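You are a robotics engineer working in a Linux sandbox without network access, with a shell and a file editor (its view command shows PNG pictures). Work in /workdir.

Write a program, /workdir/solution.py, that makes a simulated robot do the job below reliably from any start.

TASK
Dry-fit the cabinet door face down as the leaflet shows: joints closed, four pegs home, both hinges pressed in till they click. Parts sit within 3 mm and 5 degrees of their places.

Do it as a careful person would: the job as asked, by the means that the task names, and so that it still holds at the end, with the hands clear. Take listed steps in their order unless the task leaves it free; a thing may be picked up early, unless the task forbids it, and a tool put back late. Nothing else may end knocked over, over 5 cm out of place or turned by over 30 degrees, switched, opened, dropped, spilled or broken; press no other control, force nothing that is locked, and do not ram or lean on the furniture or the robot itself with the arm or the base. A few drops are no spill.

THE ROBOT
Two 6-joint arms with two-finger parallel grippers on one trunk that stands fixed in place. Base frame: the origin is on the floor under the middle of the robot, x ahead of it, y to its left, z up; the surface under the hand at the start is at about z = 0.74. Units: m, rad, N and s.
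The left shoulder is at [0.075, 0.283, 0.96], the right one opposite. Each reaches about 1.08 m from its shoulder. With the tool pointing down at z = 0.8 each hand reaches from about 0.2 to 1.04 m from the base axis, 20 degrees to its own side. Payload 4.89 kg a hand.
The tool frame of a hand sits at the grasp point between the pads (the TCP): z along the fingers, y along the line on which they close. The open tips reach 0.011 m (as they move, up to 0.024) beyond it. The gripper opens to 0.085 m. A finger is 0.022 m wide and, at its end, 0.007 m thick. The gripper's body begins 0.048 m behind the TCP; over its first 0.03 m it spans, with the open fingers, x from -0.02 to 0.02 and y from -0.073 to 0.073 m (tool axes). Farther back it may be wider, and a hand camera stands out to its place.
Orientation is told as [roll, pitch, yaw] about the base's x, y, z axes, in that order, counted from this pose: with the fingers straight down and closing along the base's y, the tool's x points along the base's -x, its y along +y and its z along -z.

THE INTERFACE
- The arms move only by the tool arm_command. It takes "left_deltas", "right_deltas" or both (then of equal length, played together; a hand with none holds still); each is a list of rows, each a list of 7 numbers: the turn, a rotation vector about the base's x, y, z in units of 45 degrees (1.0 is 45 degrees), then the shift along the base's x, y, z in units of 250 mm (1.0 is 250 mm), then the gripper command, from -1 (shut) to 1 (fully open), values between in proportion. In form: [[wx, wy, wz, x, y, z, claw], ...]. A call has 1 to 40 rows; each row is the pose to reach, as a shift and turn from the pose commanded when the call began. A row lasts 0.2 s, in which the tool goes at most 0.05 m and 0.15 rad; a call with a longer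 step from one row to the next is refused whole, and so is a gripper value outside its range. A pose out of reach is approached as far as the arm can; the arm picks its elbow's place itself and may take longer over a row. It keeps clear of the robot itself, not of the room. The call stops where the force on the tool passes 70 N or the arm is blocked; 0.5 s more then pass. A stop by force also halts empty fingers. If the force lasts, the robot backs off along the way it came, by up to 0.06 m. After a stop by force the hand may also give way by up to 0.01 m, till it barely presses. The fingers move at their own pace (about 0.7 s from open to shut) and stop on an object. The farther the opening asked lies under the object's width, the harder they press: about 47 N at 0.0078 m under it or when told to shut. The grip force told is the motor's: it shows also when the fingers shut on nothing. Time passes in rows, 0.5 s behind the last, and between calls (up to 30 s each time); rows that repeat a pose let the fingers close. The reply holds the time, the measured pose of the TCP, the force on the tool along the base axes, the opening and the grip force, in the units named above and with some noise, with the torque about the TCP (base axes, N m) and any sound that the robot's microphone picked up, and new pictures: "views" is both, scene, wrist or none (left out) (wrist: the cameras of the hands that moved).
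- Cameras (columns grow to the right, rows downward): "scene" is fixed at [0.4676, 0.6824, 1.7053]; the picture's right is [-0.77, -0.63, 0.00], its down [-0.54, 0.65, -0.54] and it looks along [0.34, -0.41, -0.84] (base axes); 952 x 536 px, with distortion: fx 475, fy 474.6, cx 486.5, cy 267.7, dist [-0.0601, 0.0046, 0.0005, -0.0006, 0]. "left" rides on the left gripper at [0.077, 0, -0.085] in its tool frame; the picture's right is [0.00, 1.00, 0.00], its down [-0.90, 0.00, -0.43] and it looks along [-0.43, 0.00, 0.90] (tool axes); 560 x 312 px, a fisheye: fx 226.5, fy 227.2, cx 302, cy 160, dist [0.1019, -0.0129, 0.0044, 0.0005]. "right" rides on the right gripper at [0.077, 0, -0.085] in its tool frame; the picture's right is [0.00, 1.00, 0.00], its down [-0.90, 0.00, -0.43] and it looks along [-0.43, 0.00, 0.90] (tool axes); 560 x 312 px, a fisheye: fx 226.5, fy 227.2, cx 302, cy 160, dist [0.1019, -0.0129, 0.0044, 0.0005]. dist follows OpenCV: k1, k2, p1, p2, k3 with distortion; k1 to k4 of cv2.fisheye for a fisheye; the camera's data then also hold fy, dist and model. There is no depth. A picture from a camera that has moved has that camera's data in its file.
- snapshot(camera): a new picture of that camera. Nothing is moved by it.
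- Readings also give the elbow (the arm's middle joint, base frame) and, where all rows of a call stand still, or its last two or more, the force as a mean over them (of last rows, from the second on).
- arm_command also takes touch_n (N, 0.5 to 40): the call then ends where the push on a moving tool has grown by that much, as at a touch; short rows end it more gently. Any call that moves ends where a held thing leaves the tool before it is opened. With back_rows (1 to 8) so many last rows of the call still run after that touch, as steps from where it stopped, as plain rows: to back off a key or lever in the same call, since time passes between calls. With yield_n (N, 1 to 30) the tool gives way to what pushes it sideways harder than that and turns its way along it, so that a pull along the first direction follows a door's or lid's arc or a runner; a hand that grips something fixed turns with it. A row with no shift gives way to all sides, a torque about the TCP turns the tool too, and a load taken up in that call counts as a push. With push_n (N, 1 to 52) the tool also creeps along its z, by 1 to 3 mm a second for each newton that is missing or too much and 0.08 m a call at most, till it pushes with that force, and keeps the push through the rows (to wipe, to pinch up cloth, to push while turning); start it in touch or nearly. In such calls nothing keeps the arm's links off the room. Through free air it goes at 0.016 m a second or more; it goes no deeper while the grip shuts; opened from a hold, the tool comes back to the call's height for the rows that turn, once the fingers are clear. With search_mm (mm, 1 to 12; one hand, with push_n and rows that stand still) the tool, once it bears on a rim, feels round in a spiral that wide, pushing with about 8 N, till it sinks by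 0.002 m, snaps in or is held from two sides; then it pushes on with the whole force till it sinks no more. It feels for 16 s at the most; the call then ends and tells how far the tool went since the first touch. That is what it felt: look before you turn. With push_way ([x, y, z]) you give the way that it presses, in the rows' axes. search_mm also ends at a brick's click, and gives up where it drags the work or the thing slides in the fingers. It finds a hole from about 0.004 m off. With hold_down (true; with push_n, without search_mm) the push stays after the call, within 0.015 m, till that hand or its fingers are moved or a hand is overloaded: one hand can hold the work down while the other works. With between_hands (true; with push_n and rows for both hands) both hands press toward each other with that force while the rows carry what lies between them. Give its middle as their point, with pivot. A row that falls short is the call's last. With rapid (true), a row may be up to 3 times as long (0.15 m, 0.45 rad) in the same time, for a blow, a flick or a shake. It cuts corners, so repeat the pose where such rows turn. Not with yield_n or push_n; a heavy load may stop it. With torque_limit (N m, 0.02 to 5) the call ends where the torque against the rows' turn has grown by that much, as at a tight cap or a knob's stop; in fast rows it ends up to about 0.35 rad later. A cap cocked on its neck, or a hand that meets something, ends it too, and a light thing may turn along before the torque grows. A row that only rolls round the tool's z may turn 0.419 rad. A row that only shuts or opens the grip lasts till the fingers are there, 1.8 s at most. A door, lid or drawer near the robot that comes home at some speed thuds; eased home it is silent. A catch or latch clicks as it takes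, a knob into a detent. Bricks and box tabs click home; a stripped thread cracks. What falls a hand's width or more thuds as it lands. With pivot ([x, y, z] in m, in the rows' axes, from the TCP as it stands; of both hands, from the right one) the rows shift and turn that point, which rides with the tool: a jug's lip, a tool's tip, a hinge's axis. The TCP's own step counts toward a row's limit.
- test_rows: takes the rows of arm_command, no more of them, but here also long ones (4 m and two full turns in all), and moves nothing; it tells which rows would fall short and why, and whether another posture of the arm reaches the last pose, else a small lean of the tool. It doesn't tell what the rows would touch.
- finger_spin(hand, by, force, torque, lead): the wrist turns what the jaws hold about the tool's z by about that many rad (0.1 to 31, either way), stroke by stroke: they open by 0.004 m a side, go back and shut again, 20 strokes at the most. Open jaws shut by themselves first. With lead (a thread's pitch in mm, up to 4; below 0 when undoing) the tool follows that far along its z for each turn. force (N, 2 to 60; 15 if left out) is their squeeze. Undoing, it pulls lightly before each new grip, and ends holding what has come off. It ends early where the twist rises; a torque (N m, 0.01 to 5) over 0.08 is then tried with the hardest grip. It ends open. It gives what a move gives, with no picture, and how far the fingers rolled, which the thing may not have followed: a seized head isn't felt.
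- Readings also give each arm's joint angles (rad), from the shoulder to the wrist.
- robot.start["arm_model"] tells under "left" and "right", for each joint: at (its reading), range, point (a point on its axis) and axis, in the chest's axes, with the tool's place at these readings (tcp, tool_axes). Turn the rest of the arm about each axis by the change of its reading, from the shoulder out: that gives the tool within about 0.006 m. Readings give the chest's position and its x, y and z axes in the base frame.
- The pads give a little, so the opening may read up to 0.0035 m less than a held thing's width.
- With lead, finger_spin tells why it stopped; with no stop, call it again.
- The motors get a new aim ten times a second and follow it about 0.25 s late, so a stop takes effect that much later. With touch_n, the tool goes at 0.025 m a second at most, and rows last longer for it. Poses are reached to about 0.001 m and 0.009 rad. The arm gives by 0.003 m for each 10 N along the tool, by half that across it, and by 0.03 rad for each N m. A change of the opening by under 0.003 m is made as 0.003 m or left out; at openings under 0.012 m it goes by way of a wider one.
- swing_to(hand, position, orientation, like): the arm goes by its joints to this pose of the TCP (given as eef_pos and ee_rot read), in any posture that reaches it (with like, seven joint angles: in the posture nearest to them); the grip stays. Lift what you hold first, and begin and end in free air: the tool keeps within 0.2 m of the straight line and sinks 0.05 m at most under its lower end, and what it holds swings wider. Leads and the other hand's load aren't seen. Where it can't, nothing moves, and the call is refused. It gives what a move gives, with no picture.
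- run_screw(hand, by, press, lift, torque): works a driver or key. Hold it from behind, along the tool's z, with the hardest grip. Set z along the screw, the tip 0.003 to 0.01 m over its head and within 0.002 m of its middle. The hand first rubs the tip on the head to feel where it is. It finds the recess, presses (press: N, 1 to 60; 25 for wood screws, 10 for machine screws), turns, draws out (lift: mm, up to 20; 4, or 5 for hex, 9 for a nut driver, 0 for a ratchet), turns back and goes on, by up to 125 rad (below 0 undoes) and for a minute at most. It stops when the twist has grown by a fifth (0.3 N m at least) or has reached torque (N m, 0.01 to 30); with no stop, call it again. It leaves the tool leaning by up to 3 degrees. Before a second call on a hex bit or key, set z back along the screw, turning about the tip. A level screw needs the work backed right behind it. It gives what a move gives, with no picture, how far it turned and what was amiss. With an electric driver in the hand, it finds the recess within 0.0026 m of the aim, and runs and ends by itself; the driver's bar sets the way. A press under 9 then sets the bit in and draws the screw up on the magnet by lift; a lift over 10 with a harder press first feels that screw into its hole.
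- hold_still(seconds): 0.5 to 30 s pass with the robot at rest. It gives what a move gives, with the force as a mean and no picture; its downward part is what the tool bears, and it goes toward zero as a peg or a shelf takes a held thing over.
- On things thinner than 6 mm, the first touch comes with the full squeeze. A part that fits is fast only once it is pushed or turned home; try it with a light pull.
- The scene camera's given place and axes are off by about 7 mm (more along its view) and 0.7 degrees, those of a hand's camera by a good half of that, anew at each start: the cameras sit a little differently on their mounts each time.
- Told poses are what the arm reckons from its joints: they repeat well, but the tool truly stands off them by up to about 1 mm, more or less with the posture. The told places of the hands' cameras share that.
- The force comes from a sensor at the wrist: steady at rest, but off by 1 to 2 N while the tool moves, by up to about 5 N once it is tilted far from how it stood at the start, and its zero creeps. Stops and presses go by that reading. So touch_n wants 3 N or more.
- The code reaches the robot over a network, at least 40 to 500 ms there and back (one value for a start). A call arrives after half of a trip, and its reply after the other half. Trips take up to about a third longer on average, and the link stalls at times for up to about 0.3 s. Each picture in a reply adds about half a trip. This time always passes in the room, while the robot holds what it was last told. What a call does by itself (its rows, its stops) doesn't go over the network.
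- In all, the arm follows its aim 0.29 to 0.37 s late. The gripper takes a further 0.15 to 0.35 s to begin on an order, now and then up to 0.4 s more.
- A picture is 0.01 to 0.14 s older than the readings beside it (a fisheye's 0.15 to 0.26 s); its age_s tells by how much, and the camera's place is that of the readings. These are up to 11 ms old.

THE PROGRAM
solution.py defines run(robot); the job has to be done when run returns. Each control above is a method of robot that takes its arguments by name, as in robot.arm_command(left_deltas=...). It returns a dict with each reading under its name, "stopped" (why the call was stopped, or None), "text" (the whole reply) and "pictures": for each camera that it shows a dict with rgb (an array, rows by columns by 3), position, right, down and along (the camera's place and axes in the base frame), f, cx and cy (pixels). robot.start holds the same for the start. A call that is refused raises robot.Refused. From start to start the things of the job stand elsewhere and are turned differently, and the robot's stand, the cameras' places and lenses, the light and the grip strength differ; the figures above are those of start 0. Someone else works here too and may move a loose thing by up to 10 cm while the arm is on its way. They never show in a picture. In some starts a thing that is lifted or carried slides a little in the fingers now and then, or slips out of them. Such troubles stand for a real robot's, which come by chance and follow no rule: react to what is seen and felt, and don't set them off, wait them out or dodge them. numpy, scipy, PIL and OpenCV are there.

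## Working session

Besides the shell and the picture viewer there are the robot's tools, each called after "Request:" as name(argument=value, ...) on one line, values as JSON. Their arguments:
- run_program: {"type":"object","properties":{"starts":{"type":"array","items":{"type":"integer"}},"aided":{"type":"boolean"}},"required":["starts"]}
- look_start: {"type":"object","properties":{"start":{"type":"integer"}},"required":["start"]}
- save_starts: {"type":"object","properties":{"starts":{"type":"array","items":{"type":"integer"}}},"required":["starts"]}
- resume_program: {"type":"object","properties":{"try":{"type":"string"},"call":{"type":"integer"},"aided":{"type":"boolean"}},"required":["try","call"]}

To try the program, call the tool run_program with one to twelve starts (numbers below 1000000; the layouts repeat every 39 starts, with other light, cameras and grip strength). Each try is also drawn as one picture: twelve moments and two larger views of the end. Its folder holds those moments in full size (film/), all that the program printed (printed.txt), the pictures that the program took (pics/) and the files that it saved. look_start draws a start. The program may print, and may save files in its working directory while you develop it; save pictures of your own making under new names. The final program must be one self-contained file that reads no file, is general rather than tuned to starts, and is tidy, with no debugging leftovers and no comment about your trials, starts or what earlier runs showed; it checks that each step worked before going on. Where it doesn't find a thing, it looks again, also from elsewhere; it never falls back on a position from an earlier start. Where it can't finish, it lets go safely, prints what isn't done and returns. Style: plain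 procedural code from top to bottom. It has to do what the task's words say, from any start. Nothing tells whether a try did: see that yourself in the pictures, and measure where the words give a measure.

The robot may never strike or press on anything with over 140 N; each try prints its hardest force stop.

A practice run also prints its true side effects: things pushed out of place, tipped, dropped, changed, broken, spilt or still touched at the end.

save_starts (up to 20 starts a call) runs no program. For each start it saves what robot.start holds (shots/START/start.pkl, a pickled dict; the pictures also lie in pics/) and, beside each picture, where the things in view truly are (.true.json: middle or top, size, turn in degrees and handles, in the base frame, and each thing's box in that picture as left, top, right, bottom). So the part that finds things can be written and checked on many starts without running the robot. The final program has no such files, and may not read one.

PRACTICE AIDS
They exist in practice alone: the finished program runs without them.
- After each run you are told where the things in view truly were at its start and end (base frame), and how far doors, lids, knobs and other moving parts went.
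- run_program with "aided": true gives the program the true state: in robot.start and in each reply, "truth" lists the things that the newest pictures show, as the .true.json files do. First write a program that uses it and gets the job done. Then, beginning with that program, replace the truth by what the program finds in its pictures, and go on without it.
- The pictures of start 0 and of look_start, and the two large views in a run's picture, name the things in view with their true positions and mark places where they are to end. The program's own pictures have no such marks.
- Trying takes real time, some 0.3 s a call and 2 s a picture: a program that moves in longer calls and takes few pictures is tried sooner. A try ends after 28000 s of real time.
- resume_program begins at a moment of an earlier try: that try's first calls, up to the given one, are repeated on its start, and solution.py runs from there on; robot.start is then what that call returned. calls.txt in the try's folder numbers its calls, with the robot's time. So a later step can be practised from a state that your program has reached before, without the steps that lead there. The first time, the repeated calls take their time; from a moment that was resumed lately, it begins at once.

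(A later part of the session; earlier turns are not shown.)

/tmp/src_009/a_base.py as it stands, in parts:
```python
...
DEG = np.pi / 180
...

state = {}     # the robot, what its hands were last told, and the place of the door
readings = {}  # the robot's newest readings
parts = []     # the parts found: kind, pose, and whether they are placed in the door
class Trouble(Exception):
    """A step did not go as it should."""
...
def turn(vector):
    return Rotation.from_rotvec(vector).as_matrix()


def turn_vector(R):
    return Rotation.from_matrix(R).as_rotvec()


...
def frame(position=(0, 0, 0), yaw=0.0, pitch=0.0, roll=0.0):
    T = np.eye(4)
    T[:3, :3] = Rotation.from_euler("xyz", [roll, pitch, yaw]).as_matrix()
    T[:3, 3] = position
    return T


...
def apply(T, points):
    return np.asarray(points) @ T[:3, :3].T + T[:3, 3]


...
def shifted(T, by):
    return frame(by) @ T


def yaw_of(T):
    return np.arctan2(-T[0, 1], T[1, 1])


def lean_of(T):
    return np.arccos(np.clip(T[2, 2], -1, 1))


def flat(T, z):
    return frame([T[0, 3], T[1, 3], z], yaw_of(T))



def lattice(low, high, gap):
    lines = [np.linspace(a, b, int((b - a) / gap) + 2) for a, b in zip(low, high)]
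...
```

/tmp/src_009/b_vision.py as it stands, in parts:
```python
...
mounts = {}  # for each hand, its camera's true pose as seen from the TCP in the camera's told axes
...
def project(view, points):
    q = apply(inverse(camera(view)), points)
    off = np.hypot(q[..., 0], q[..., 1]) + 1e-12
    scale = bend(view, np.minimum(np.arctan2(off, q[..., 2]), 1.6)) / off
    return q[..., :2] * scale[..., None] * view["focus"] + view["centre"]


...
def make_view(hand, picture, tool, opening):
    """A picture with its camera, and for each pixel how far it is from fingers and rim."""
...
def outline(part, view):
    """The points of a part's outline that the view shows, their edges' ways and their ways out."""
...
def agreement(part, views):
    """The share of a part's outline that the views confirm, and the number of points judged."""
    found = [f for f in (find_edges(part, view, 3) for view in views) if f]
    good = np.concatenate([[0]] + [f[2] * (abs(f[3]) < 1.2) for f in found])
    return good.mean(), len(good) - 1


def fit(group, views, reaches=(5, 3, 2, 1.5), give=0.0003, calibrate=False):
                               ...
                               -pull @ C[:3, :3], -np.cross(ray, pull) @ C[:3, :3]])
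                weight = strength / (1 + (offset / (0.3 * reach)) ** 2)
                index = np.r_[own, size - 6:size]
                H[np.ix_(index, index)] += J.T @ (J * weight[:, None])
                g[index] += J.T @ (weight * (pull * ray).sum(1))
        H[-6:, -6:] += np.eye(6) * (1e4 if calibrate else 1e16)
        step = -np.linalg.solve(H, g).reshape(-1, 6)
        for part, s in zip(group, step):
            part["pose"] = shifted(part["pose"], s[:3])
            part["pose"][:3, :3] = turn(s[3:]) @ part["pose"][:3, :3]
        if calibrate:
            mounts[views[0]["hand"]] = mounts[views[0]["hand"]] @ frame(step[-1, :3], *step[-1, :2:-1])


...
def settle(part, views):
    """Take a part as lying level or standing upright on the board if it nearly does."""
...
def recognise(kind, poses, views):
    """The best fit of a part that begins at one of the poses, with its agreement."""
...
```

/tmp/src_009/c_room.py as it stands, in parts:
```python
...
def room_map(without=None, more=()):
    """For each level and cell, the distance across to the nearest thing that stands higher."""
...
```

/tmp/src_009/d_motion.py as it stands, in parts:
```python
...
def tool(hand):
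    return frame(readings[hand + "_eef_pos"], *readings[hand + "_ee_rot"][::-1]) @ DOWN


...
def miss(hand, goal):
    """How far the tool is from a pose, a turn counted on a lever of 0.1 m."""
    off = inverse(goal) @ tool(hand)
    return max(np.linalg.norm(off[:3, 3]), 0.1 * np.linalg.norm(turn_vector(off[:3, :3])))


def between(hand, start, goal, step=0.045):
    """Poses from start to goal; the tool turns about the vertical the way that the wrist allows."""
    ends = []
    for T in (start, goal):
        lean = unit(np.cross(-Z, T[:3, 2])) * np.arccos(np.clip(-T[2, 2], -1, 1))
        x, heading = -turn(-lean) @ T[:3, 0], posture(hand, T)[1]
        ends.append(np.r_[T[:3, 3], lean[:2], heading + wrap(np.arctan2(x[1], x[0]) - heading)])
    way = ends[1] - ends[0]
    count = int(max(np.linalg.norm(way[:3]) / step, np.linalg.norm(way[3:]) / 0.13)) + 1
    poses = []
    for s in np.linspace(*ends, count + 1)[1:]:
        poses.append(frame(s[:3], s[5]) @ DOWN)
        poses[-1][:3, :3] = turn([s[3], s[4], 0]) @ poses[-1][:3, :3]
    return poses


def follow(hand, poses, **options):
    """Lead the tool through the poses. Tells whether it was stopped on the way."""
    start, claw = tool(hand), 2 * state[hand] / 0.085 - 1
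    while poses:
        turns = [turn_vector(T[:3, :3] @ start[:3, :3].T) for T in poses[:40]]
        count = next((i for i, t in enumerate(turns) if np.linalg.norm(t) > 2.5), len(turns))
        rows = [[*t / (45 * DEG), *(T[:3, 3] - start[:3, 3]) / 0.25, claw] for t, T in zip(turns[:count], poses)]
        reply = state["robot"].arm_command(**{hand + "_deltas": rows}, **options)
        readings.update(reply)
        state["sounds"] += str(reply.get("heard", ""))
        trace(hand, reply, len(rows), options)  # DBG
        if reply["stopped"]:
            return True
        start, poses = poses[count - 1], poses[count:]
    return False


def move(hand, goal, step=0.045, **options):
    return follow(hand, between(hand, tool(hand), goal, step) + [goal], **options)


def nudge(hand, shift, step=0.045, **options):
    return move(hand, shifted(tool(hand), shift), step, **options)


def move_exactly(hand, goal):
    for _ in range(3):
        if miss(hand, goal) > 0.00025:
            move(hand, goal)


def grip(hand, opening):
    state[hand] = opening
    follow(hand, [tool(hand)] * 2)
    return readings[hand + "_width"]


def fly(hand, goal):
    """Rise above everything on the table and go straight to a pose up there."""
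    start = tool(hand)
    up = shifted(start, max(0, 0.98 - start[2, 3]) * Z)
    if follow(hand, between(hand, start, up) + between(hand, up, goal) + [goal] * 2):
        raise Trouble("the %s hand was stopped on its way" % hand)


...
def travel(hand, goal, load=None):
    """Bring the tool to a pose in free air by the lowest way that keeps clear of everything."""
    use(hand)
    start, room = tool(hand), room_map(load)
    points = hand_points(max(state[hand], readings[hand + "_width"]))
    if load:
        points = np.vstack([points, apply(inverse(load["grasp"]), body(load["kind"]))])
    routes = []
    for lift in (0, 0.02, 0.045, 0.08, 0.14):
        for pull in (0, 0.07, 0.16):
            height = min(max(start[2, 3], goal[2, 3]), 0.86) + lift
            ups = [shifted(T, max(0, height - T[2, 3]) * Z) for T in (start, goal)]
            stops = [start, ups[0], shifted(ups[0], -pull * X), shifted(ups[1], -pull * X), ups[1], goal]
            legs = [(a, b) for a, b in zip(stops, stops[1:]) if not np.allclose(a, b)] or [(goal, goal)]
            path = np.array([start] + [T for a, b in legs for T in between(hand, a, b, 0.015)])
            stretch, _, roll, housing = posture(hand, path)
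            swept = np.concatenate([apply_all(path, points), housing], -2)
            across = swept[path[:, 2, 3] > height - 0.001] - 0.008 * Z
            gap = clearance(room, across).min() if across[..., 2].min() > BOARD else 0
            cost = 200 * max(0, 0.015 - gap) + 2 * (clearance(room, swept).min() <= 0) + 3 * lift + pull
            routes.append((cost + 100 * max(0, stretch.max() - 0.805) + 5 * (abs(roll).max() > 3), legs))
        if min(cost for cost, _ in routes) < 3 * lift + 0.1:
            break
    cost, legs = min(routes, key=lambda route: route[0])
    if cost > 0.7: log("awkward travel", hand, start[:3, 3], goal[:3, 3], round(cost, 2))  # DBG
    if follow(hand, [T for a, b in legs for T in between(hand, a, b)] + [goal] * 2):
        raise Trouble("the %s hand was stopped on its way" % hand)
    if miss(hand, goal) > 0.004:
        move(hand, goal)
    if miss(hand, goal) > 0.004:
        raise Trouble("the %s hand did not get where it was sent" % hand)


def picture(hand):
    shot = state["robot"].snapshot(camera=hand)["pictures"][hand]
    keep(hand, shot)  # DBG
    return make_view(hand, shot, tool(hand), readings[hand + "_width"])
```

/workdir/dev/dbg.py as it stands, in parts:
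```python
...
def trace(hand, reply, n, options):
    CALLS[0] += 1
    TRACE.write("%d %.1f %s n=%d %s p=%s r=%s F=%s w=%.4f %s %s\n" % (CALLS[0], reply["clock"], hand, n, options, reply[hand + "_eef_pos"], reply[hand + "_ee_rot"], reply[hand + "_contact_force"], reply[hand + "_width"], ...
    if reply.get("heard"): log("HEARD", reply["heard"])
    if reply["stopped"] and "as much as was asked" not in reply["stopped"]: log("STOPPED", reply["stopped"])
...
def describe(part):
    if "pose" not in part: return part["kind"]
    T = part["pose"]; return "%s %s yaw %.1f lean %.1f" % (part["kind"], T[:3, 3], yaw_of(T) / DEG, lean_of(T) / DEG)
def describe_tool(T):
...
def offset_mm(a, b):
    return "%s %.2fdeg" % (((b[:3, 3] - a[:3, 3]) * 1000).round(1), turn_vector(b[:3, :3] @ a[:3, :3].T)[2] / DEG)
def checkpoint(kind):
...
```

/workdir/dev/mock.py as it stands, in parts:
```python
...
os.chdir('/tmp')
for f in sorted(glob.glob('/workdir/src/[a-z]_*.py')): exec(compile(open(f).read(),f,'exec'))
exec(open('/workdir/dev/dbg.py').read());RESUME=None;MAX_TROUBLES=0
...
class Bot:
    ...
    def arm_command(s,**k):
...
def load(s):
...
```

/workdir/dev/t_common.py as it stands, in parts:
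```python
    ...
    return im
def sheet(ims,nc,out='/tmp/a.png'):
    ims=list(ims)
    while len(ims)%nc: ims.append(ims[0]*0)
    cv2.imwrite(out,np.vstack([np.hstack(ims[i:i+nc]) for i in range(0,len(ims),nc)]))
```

```bash
cd /workdir; cat runs/010_start2/e.txt; cp /tmp/solution_009.py solution.py
```

```text
down t=3.0 d=[ 158.  -189.5 -166.8] e=[0.1 0.1 0.1] er=[ 0.  0. -2.] J=[0.253, 0.771, 0.0, 1.197, 1.97, 1.571, 0.251]
rand t=4.1 d=[ 0.8 -1.4 -2.8] e=[-0.4 -0.3  0.2] er=[0. 0. 0.] J=[0.255, 0.777, 0.0, 1.196, 1.974, 1.571, 0.255]
rand t=5.3 d=[-3.7  3.3  5.2] e=[0.  0.  0.1] er=[0. 0. 0.] J=[0.251, 0.763, 0.0, 1.21, 1.972, 1.571, 0.251]
rand t=6.4 d=[ 3.5 -0.5 -2.2] e=[-0.1  0.2  0.2] er=[0. 0. 0.] J=[0.251, 0.771, 0.0, 1.199, 1.97, 1.571, 0.25]
rand t=7.6 d=[ 2.   0.5 -3.2] e=[-0.1  0.1  0.1] er=[ 0.  0. -2.] J=[0.25, 0.778, 0.0, 1.192, 1.972, 1.571, 0.25]
rand t=8.7 d=[-0.5 -4.7  4.4] e=[-0.4  0.1  0. ] er=[0. 0. 0.] J=[0.257, 0.777, 0.0, 1.185, 1.963, 1.571, 0.255]
rand t=9.9 d=[-4.1  5.  -1.1] e=[0.  0.  0.1] er=[-2.  0.  0.] J=[0.251, 0.766, 0.0, 1.208, 1.976, 1.571, 0.25]
rand t=11.1 d=[ 0.7 -2.6 -3.1] e=[-0.4  0.5  0.4] er=[ 0.  0. -2.] J=[0.255, 0.771, 0.0, 1.206, 1.979, 1.571, 0.253]
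rand t=12.2 d=[-1.1  1.5  3.7] e=[0.2 0.3 0.3] er=[0. 0. 0.] J=[0.253, 0.764, 0.0, 1.208, 1.974, 1.571, 0.251]
still t=13.4 d=[0. 0. 0.] e=[0.1 0.3 0.3] er=[ 0.  0. -2.] J=[0.253, 0.764, 0.0, 1.208, 1.974, 1.571, 0.251]
still t=14.6 d=[0. 0. 0.] e=[0.1 0.3 0.3] er=[ 0.  0. -2.] J=[0.253, 0.764, 0.0, 1.208, 1.974, 1.571, 0.251]
still t=15.7 d=[0. 0. 0.] e=[0.1 0.3 0.3] er=[ 0.  0. -2.] J=[0.253, 0.764, 0.0, 1.208, 1.974, 1.571, 0.251]
still t=16.9 d=[0. 0. 0.] e=[0.1 0.3 0.3] er=[ 0.  0. -2.] J=[0.253, 0.764, 0.0, 1.208, 1.974, 1.571, 0.251]
slowx t=18.8 d=[3. 0. 0.] e=[-0.   0.2  0.7] er=[ 0.  0. -2.] J=[0.251, 0.771, 0.0, 1.196, 1.967, 1.571, 0.251]
slowx t=20.8 d=[3. 0. 0.] e=[-0.3  0.1  0.4] er=[ 0.  0. -2.] J=[0.251, 0.778, 0.0, 1.185, 1.963, 1.571, 0.25]
slowx t=22.8 d=[3. 0. 0.] e=[-0.4 -0.   0.3] er=[0. 0. 0.] J=[0.25, 0.784, 0.0, 1.173, 1.958, 1.571, 0.25]
slowx t=24.7 d=[3. 0. 0.] e=[-0.6 -0.   0.1] er=[ 0.  0. -2.] J=[0.25, 0.791, 0.0, 1.162, 1.953, 1.571, 0.248]
slowx t=26.7 d=[3. 0. 0.] e=[-0.8 -0.   0.2] er=[0. 0. 0.] J=[0.248, 0.796, 0.0, 1.15, 1.948, 1.571, 0.248]
slowx t=28.7 d=[3. 0. 0.] e=[-0.6 -0.1  0.6] er=[0. 0. 0.] J=[0.248, 0.803, 0.0, 1.138, 1.941, 1.571, 0.246]
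slowz t=30.6 d=[ 0.  0. -3.] e=[-0.9 -0.   0.5] er=[ 0.  0. -2.] J=[0.248, 0.806, 0.0, 1.141, 1.948, 1.571, 0.246]
slowz t=32.6 d=[ 0.  0. -3.] e=[-0.7  0.3  0.6] er=[0. 0. 0.] J=[0.246, 0.808, 0.0, 1.143, 1.953, 1.571, 0.246]
slowz t=34.5 d=[ 0.  0. -3.] e=[-0.6  0.3  0. ] er=[ 0.  0. -2.] J=[0.246, 0.812, 0.0, 1.147, 1.96, 1.571, 0.246]
slowz t=36.5 d=[ 0.  0. -3.] e=[-0.5  0.3  0.2] er=[ 0.  0. -2.] J=[0.246, 0.815, 0.0, 1.15, 1.965, 1.571, 0.246]
slowz t=38.5 d=[ 0.  0. -3.] e=[-0.5  0.4  0.3] er=[ 0.  0. -2.] J=[0.246, 0.817, 0.0, 1.152, 1.97, 1.571, 0.246]
tiny t=39.6 d=[0.  0.2 0. ] e=[-0.5  0.2  0.4] er=[ 0.  0. -2.] J=[0.246, 0.817, 0.0, 1.152, 1.97, 1.571, 0.246]
tiny t=40.8 d=[0.  0.2 0. ] e=[-0.5 -0.   0.4] er=[ 0.  0. -2.] J=[0.246, 0.817, 0.0, 1.152, 1.97, 1.571, 0.246]
tiny t=42.0 d=[0.  0.2 0. ] e=[-0.5 -0.2  0.4] er=[ 0.  0. -2.] J=[0.246, 0.817, 0.0, 1.152, 1.97, 1.571, 0.246]
tiny t=43.1 d=[0.  0.2 0. ] e=[0.1 0.5 0.5] er=[0. 0. 0.] J=[0.246, 0.817, 0.0, 1.152, 1.97, 1.571, 0.244]
tiny t=44.3 d=[0.  0.2 0. ] e=[0.1 0.3 0.5] er=[0. 0. 0.] J=[0.246, 0.817, 0.0, 1.152, 1.97, 1.571, 0.244]
norep t=45.2 d=[  0. -20.   0.] e=[-0.5  0.5  0.1] er=[0. 0. 0.] J=[0.271, 0.838, 0.0, 1.117, 1.955, 1.571, 0.271]
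norep t=46.2 d=[  0. -20.   0.] e=[-0.2  0.2  0.5] er=[0. 0. 0.] J=[0.295, 0.86, 0.0, 1.073, 1.934, 1.571, 0.295]
norep t=47.2 d=[  0. -20.   0.] e=[-0.8  0.4  0.1] er=[0. 0. 0.] J=[0.319, 0.883, 0.0, 1.031, 1.913, 1.571, 0.319]
norep t=48.1 d=[  0. -20.   0.] e=[-0.4 -0.   0. ] er=[0. 0. 0.] J=[0.344, 0.909, 0.0, 0.981, 1.89, 1.571, 0.342]
long t=50.3 d=[ 0. 20.  0.] e=[-0.2  0.2  0. ] er=[ 0.  0. -2.] J=[0.319, 0.883, 0.0, 1.03, 1.915, 1.571, 0.318]
long t=52.4 d=[ 0. 20.  0.] e=[-0.  -0.1  0.3] er=[ 0.  0. -2.] J=[0.295, 0.86, 0.0, 1.073, 1.934, 1.571, 0.295]
long t=54.6 d=[ 0. 20.  0.] e=[-0.4  0.6  0.1] er=[ 0.  0. -2.] J=[0.271, 0.838, 0.0, 1.117, 1.955, 1.571, 0.269]
tilt t=57.6 d=[104.3  18.   34.1] e=[0.  0.3 0.1] er=[-2. -2.  1.] J=[0.271, 0.923, 0.0, 0.981, 2.204, 1.756, 0.545]
rand t=58.7 d=[ 0.7 -0.7  3. ] e=[-0.1  0.6  0.2] er=[-2. -2.  1.] J=[0.271, 0.923, 0.0, 0.972, 2.197, 1.756, 0.545]
rand t=59.9 d=[ 2.2  1.8 -2.1] e=[-0.5 -0.1  0.4] er=[-2. -2.  1.] J=[0.269, 0.929, 0.0, 0.97, 2.199, 1.754, 0.541]
rand t=61.0 d=[-1.8 -1.8 -3.1] e=[-0.4  0.5  0.3] er=[-2. -2.  1.] J=[0.271, 0.929, 0.0, 0.977, 2.206, 1.756, 0.545]
rand t=62.2 d=[0.2 0.8 1.1] e=[-0.2  0.4  0.4] er=[-2. -2.  1.] J=[0.269, 0.927, 0.0, 0.977, 2.204, 1.756, 0.543]
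rand t=63.4 d=[-1.4  2.2  3.7] e=[-0.5  0.1 -0.1] er=[-2. -2.  1.] J=[0.267, 0.918, 0.0, 0.984, 2.204, 1.754, 0.541]
rand t=64.5 d=[-0.8 -1.9 -3.7] e=[-0.   0.4  0.1] er=[-2. -2.  1.] J=[0.269, 0.922, 0.0, 0.988, 2.21, 1.756, 0.543]
rand t=65.7 d=[ 1.4 -1.4  0.4] e=[ 0.   0.1 -0.3] er=[-2. -2.  1.] J=[0.271, 0.927, 0.0, 0.977, 2.204, 1.756, 0.545]
rand t=66.9 d=[ 1.8 -0.7  1.4] e=[-0.5  0.2 -0. ] er=[-2. -2.  1.] J=[0.271, 0.93, 0.0, 0.967, 2.197, 1.756, 0.545]
still t=68.0 d=[0. 0. 0.] e=[-0.5  0.2  0.1] er=[-2. -2.  1.] J=[0.271, 0.93, 0.0, 0.967, 2.197, 1.756, 0.545]
still t=69.2 d=[0. 0. 0.] e=[-0.5  0.2  0.1] er=[-2. -2.  1.] J=[0.271, 0.93, 0.0, 0.967, 2.197, 1.756, 0.545]
still t=70.4 d=[0. 0. 0.] e=[-0.5  0.2  0.1] er=[-2. -2.  1.] J=[0.271, 0.93, 0.0, 0.967, 2.197, 1.756, 0.545]
still t=71.5 d=[0. 0. 0.] e=[-0.5  0.2  0.1] er=[-2. -2.  1.] J=[0.271, 0.93, 0.0, 0.967, 2.197, 1.756, 0.545]
slowx t=73.6 d=[3. 0. 0.] e=[-0.5 -0.1  0.4] er=[-2. -2.  1.] J=[0.271, 0.937, 0.0, 0.953, 2.19, 1.756, 0.545]
slowx t=75.6 d=[3. 0. 0.] e=[-0.3  0.5 -0.3] er=[-2. -2.  1.] J=[0.269, 0.946, 0.0, 0.939, 2.185, 1.756, 0.543]
slowx t=77.5 d=[3. 0. 0.] e=[-0.2  0.5  0.2] er=[-2. -2.  1.] J=[0.267, 0.953, 0.0, 0.922, 2.176, 1.754, 0.541]
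slowx t=79.5 d=[3. 0. 0.] e=[-0.3  0.4  0.2] er=[-2. -2.  1.] J=[0.267, 0.96, 0.0, 0.908, 2.169, 1.754, 0.541]
slowx t=81.4 d=[3. 0. 0.] e=[-0.3  0.3  0.3] er=[-2. -2.  1.] J=[0.265, 0.969, 0.0, 0.892, 2.162, 1.754, 0.539]
slowx t=83.4 d=[3. 0. 0.] e=[-0.4  0.2  0.1] er=[-2. -2.  1.] J=[0.265, 0.977, 0.0, 0.876, 2.155, 1.754, 0.539]
slowz t=85.4 d=[ 0.  0. -3.] e=[-0.4 -0.1  0.3] er=[-2. -2.  1.] J=[0.265, 0.979, 0.0, 0.88, 2.161, 1.754, 0.539]
slowz t=87.3 d=[ 0.  0. -3.] e=[-0.3 -0.1  0.4] er=[-2. -2.  1.] J=[0.265, 0.983, 0.0, 0.881, 2.166, 1.754, 0.539]
slowz t=89.3 d=[ 0.  0. -3.] e=[-0.5  0.1  0.4] er=[-2. -2.  1.] J=[0.265, 0.984, 0.0, 0.885, 2.171, 1.754, 0.539]
slowz t=91.3 d=[ 0.  0. -3.] e=[-0.4  0.   0.2] er=[-2. -2.  1.] J=[0.265, 0.988, 0.0, 0.888, 2.176, 1.754, 0.539]
slowz t=93.2 d=[ 0.  0. -3.] e=[-0.4  0.   0.4] er=[-2. -2.  1.] J=[0.265, 0.99, 0.0, 0.89, 2.182, 1.754, 0.539]
tiny t=94.4 d=[0.  0.2 0. ] e=[-0.4 -0.2  0.4] er=[-2. -2.  1.] J=[0.265, 0.99, 0.0, 0.89, 2.182, 1.754, 0.539]
tiny t=95.5 d=[0.  0.2 0. ] e=[-0.1  0.3  0.3] er=[-2. -2.  1.] J=[0.265, 0.99, 0.0, 0.89, 2.182, 1.754, 0.538]
tiny t=96.7 d=[0.  0.2 0. ] e=[-0.1  0.1  0.3] er=[-2. -2.  1.] J=[0.265, 0.99, 0.0, 0.89, 2.182, 1.754, 0.538]
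tiny t=97.9 d=[0.  0.2 0. ] e=[-0.1 -0.1  0.3] er=[-2. -2.  1.] J=[0.265, 0.99, 0.0, 0.89, 2.182, 1.754, 0.538]
tiny t=99.0 d=[0.  0.2 0. ] e=[-0.1 -0.3  0.3] er=[-2. -2.  1.] J=[0.265, 0.99, 0.0, 0.89, 2.182, 1.754, 0.538]
norep t=100.0 d=[  0. -20.   0.] e=[-0.3  0.3  0.3] er=[-1. -2.  1.] J=[0.288, 1.014, 0.0, 0.841, 2.154, 1.761, 0.56]
norep t=101.0 d=[  0. -20.   0.] e=[-0.   0.4  0.3] er=[-1. -2.  1.] J=[0.311, 1.042, 0.0, 0.789, 2.122, 1.768, 0.583]
norep t=101.9 d=[  0. -20.   0.] e=[-0.4 -0.1 -0.4] er=[-1. -2.  1.] J=[0.333, 1.072, 0.0, 0.73, 2.089, 1.775, 0.606]
norep t=102.9 d=[  0. -20.   0.] e=[-0.8  0.2  0.3] er=[-1. -2.  1.] J=[0.354, 1.103, 0.0, 0.663, 2.051, 1.78, 0.627]
long t=105.0 d=[ 0. 20.  0.] e=[-0.2  0.5  0.2] er=[-2. -2.  1.] J=[0.333, 1.072, 0.0, 0.73, 2.089, 1.773, 0.604]
long t=107.2 d=[ 0. 20.  0.] e=[-0.2  0.  -0. ] er=[-2. -2.  1.] J=[0.311, 1.042, 0.0, 0.789, 2.124, 1.768, 0.583]
long t=109.3 d=[ 0. 20.  0.] e=[-0.4 -0.2  0.1] er=[-2. -2.  1.] J=[0.288, 1.014, 0.0, 0.843, 2.154, 1.761, 0.56]
```

```bash
cd /workdir; ls -la --time-style=full-iso runs/010_start2 | head; cat dev/t_common.py; python3 - <<'EOF'
import re
p='/workdir/src/d_motion.py'; s=open(p).read()
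a=s.index('def follow(hand'); b=s.index('def fly(hand')
s=s[:a]+'''def follow(hand, poses, **options):
    """Lead the tool through the poses. Tells whether it was stopped on the way."""
    claw = 2 * state[hand] / 0.085 - 1
    while poses:
        start = aims[hand]
        turns = [turn_vector(T[:3, :3] @ start[:3, :3].T) for T in poses[:40]]
        count = next((i for i, t in enumerate(turns) if np.linalg.norm(t) > 2.5), len(turns))
        rows = [[*t / (45 * DEG), *(T[:3, 3] - start[:3, 3]) / 0.25, claw] for t, T in zip(turns[:count], poses)]
        reply = state["robot"].arm_command(**{hand + "_deltas": rows}, **options)
        readings.update(reply)
        state["sounds"] += str(reply.get("heard", ""))
        aims[hand] = tool(hand) if reply["stopped"] else poses[count - 1]
        trace(hand, reply, len(rows), options)  # DBG
        if reply["stopped"]:
            return True
        poses = poses[count:]
    return False


def move(hand, goal, step=0.045, **options):
    return follow(hand, between(hand, aims[hand], goal, step), **options)


def nudge(hand, shift, step=0.045, **options):
    return move(hand, shifted(aims[hand], shift), step, **options)


def line_up(hand, goal, point):
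    """Correct the tool's pose till a point that it holds (tool axes) is where it would be at goal."""
    for _ in range(3):
        twist = turn_vector(goal[:3, :3] @ tool(hand)[:3, :3].T)
        twist *= abs(twist) > 0.0055  # the wrist turns in steps of half a degree
        off = apply(goal, point) - apply(turned(tool(hand), twist), point)
        log("line up", (off * 1000).round(1), (twist * 1000).round())  # DBG
        if twist.any() or np.linalg.norm(off) > 0.0004:
            move(hand, shifted(turned(aims[hand], twist), 0.7 * off))
        else:
            break


def grip(hand, opening):
    state[hand] = opening
    follow(hand, [aims[hand]] * 2)


def sweep(hand, stops):
    """Go through free air by way of some poses, and come to rest at the last."""
    poses = [T for a, b in zip([aims[hand]] + stops, stops) if not np.allclose(a, b) for T in between(hand, a, b)]
    if follow(hand, poses + [stops[-1]] * 2):
        raise Trouble("the %s hand was stopped on its way" % hand)
    if miss(hand, stops[-1]) > 0.0015:
        aims[hand] = tool(hand)
        move(hand, stops[-1])
    if miss(hand, stops[-1]) > 0.004:
        aims[hand] = tool(hand)
        raise Trouble("the %s hand did not get where it was sent" % hand)


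'''+s[b:]
s=s.replace('''    start = tool(hand)
    up = shifted(start, max(0, 0.98 - start[2, 3]) * Z)
    if follow(hand, between(hand, start, up) + between(hand, up, goal) + [goal] * 2):
        raise Trouble("the %s hand was stopped on its way" % hand)
''','''    sweep(hand, [shifted(aims[hand], max(0, 0.98 - aims[hand][2, 3]) * Z), goal])
''')
s=s.replace('start, room = tool(hand), room_map(load)','start, room = aims[hand], room_map(load)')
s=s.replace('''5 * (abs(roll).max() > 3), legs))''','''5 * (abs(roll).max() > 3), stops[1:]))''')
a=s.index('    cost, legs = min(routes'); b=s.index('def picture(')
s=s[:a]+'''    cost, stops = min(routes, key=lambda route: route[0])
    if cost > 0.7: log("awkward travel", hand, start[:3, 3], goal[:3, 3], round(cost, 2))  # DBG
    sweep(hand, stops)


'''+s[b:]
s=s.replace('''        poses.append(frame(s[:3], s[5]) @ DOWN)
        poses[-1][:3, :3] = turn([s[3], s[4], 0]) @ poses[-1][:3, :3]
''','''        poses.append(turned(frame(s[:3], s[5]) @ DOWN, [s[3], s[4], 0]))
''')
s=s.replace('''    poses = []
    for s in np.linspace(*ends, count + 1)[1:]:
        poses.append(turned(frame(s[:3], s[5]) @ DOWN, [s[3], s[4], 0]))
    return poses
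''','''    return [turned(frame(s[:3], s[5]) @ DOWN, [s[3], s[4], 0]) for s in np.linspace(*ends, count + 1)[1:]]
''')
open(p,'w').write(s)
p='/workdir/src/a_base.py'; s=open(p).read()
s=s.replace('''state = {}     # the robot, what its hands were last told, and the place of the door
''','''state = {}     # the robot, the openings that its hands were last told, and the place of the door
aims = {}      # the poses that the hands were last told
''')
s=s.replace('''def yaw_of(T):''','''def turned(T, vector):
    T = T.copy()
    T[:3, :3] = turn(vector) @ T[:3, :3]
    return T


def yaw_of(T):''')
s=s.replace('''yaw_of(T))



def lattice''','''yaw_of(T))


def lattice''')
open(p,'w').write(s)
p='/workdir/src/b_vision.py'; s=open(p).read()
s=s.replace('''            part["pose"] = shifted(part["pose"], s[:3])
            part["pose"][:3, :3] = turn(s[3:]) @ part["pose"][:3, :3]
''','''            part["pose"] = turned(shifted(part["pose"], s[:3]), s[3:])
''')
open(p,'w').write(s)
EOF
cat > dev/t_v.py <<'EOF'
import sys,glob,pickle,os
import numpy as np,cv2
for f in sorted(glob.glob('/workdir/src/[a-z]_*.py')): exec(compile(open(f).read(),f,'exec'))
np.set_printoptions(precision=4,suppress=True,linewidth=200)
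def log(*a): print(*a)
def describe(part):
    if "pose" not in part: return part["kind"]
    T = part["pose"]; return "%s %s yaw %.1f lean %.1f" % (part["kind"], T[:3, 3], yaw_of(T) / DEG, lean_of(T) / DEG)
def offset_mm(a, b):
    return "%s %.2fdeg" % (((b[:3, 3] - a[:3, 3]) * 1000).round(1), turn_vector(b[:3, :3] @ a[:3, :3].T)[2] / DEG)
def lv(run,n,keep=False):
    """load a debug view; sets parts, mounts, state"""
    d=pickle.load(open(glob.glob('/workdir/runs/%s/v%04d.pkl'%(run,n))[0],'rb'))
    pic=d['pic'];pic['rgb']=cv2.imdecode(pic['rgb'],1);readings.update(d['rd'])
    if not keep:
        mounts.update(d['mounts']);parts[:]=d['parts'];state['place']=d['place'];state.update(d.get('state',{}))
    v=make_view(d['h'],pic,tool(d['h']),readings[d['h']+'_width']);v['rgb']=pic['rgb'];v['n']=n
    return v
def nums(run): return sorted(int(f[-8:-4]) for f in glob.glob('/workdir/runs/%s/v*.pkl'%run))
def show(v,ps=(),centre=None,half=60,k=5,cols=((255,0,0),(0,255,0),(0,128,255),(255,255,0))):
    im=v['rgb']
    if centre is None: x0=y0=0;k=k if k!=5 else 2;crop=im
    else:
        c=project(v,np.array(centre)[None])[0];x0=int(np.clip(c[0]-half,0,im.shape[1]-2*half));y0=int(np.clip(c[1]-half,0,im.shape[0]-2*half));crop=im[y0:y0+2*half,x0:x0+2*half]
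    out=cv2.resize(crop,None,fx=k,fy=k,interpolation=cv2.INTER_CUBIC)
    for i,p in enumerate(ps):
        q=outline(p,v)[0]
        if len(q):
            for u in project(v,q): cv2.circle(out,(int((u[0]-x0+.5)*k),int((u[1]-y0+.5)*k)),1,cols[i%len(cols)],-1)
    cv2.putText(out,str(v['n']),(4,14),0,.5,(255,255,0),1)
    return out
def sheet(ims,cols,f='/tmp/a.png'):
    ims=list(ims)
    while len(ims)%cols: ims.append(0*ims[0])
    cv2.imwrite(f,np.vstack([np.hstack(ims[i:i+cols]) for i in range(0,len(ims),cols)])[...,::-1])
EOF
cat > /tmp/t1.py <<'EOF'
exec(open('/workdir/dev/t_v.py').read())
R='009_start2';N=nums(R);print([n for n in N if n>520])
ims=[]
for a,b in ((526,528),(590,592)):
    V=[lv(R,a),lv(R,b)]
    p=[q for q in parts if q['kind']=='hinge' and not q['placed'] and lean_of(q['pose'])<.2][0]
    f=recognise('hinge',[p['pose']],V);print(describe(f),f['score'])
    g=dict(f);settle(g,V);print(describe(g),agreement(g,V))
    ims+=[show(v,[f,g],f['pose'][:3,3],70,4) for v in V]
sheet(ims,2)
EOF
python3 /tmp/t1.py
```

```text
total 1404
drwxr-xr-x  4 agent agent    4096 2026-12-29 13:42:16.809312730 +0000 .
drwxr-xr-x 21 agent agent    4096 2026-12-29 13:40:27.837308133 +0000 ..
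-rw-r--r--  1 agent agent    1575 1970-01-01 00:00:00.000000000 +0000 calls.txt
-rw-r--r--  1 agent agent    8141 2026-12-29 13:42:08.788904219 +0000 e.txt
drwxr-xr-x  2 agent agent    4096 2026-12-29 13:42:16.777312728 +0000 film
-rw-r--r--  1 agent agent 1402523 1970-01-01 00:00:00.000000000 +0000 film.png
drwxr-xr-x  2 agent agent    4096 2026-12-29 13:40:28.179586858 +0000 pics
-rw-r--r--  1 agent agent       0 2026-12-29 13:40:28.152062428 +0000 printed.txt
-rw-r--r--  1 agent agent    1433 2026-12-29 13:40:27.843350948 +0000 solution.py
import sys,glob,pickle,time
for f in sorted(glob.glob('/workdir/src/[a-y]_*.py')): exec(compile(open(f).read(),f,'exec'))
np.set_printoptions(precision=4,suppress=True,linewidth=200)
DOWN4=np.diag([-1.,1,-1,1])
def ld(f,h=None):
    d=pickle.load(open(f,'rb'));h=h or d['h'];rd=d['rd']
    T=frame(rd[h+'_eef_pos'],*rd[h+'_ee_rot'][::-1])@DOWN4
    v=make_view(h,d['pic'],T,rd[h+'_width']);v['name']=f;v['tool']=T;v['truth']=d.get('truth');return v
KN={'grooved rail':'rail','beadboard plank':'plank','cup hinge':'hinge','walnut peg':'peg','plain stile':'plain stile','hinge stile':'hinge stile'}
def truth(run):
    T=pickle.load(open(run+'/truth.pk','rb'));out=[]
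    b=[t for t in T if t['name']=='door parts board'][0]['centre']
    out.append(dict(kind='hinge stile',c=np.array([b[0]+.125,b[1],.758]),yaw=-90,tilt=0))
    for t in T:
        if t['name'] in KN and t['name']!='hinge stile': out.append(dict(kind=KN[t['name']],c=np.array(t['centre']),yaw=t['yaw'],tilt=t['tilt']))
    return out
def draw(v,group,sc=3):
    im=cv2.resize(v['image'][:,:,::-1].clip(0,255).astype(np.uint8),None,fx=sc,fy=sc,interpolation=cv2.INTER_CUBIC)
    m=cv2.resize((v['room']>0).astype(np.uint8),None,fx=sc,fy=sc);im[cv2.morphologyEx(m,cv2.MORPH_GRADIENT,np.ones((2,2)))>0]=(255,128,0)
    for p in group:
        f=find_edges(p,v,3)
        if f:
            for u,w,o in zip(project(v,f[0]),f[2],f[3]): cv2.circle(im,tuple(np.round((u+.5)*sc-.5).astype(int)),1,(0,255,0) if w>.5 and abs(o)<1.2 else (0,0,255),-1)
    return im
def sheet(ims,nc,out='/tmp/a.png'):
    ims=list(ims)
    while len(ims)%nc: ims.append(ims[0]*0)
    cv2.imwrite(out,np.vstack([np.hstack(ims[i:i+nc]) for i in range(0,len(ims),nc)]))
[522, 524, 526, 528, 555, 557, 571, 573, 586, 588, 590, 592]
hinge [0.6394 0.4666 0.7887] yaw 121.6 lean 3.5 0.7498401356370825
hinge [0.6382 0.4675 0.788 ] yaw 120.4 lean 0.0 (np.float64(0.6562167208893854), 132)
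hinge [0.637  0.3785 0.7894] yaw 91.3 lean 1.6 0.7016451632169852
hinge [0.6368 0.3798 0.788 ] yaw 89.9 lean 0.0 (np.float64(0.709860771894455), 132)
```

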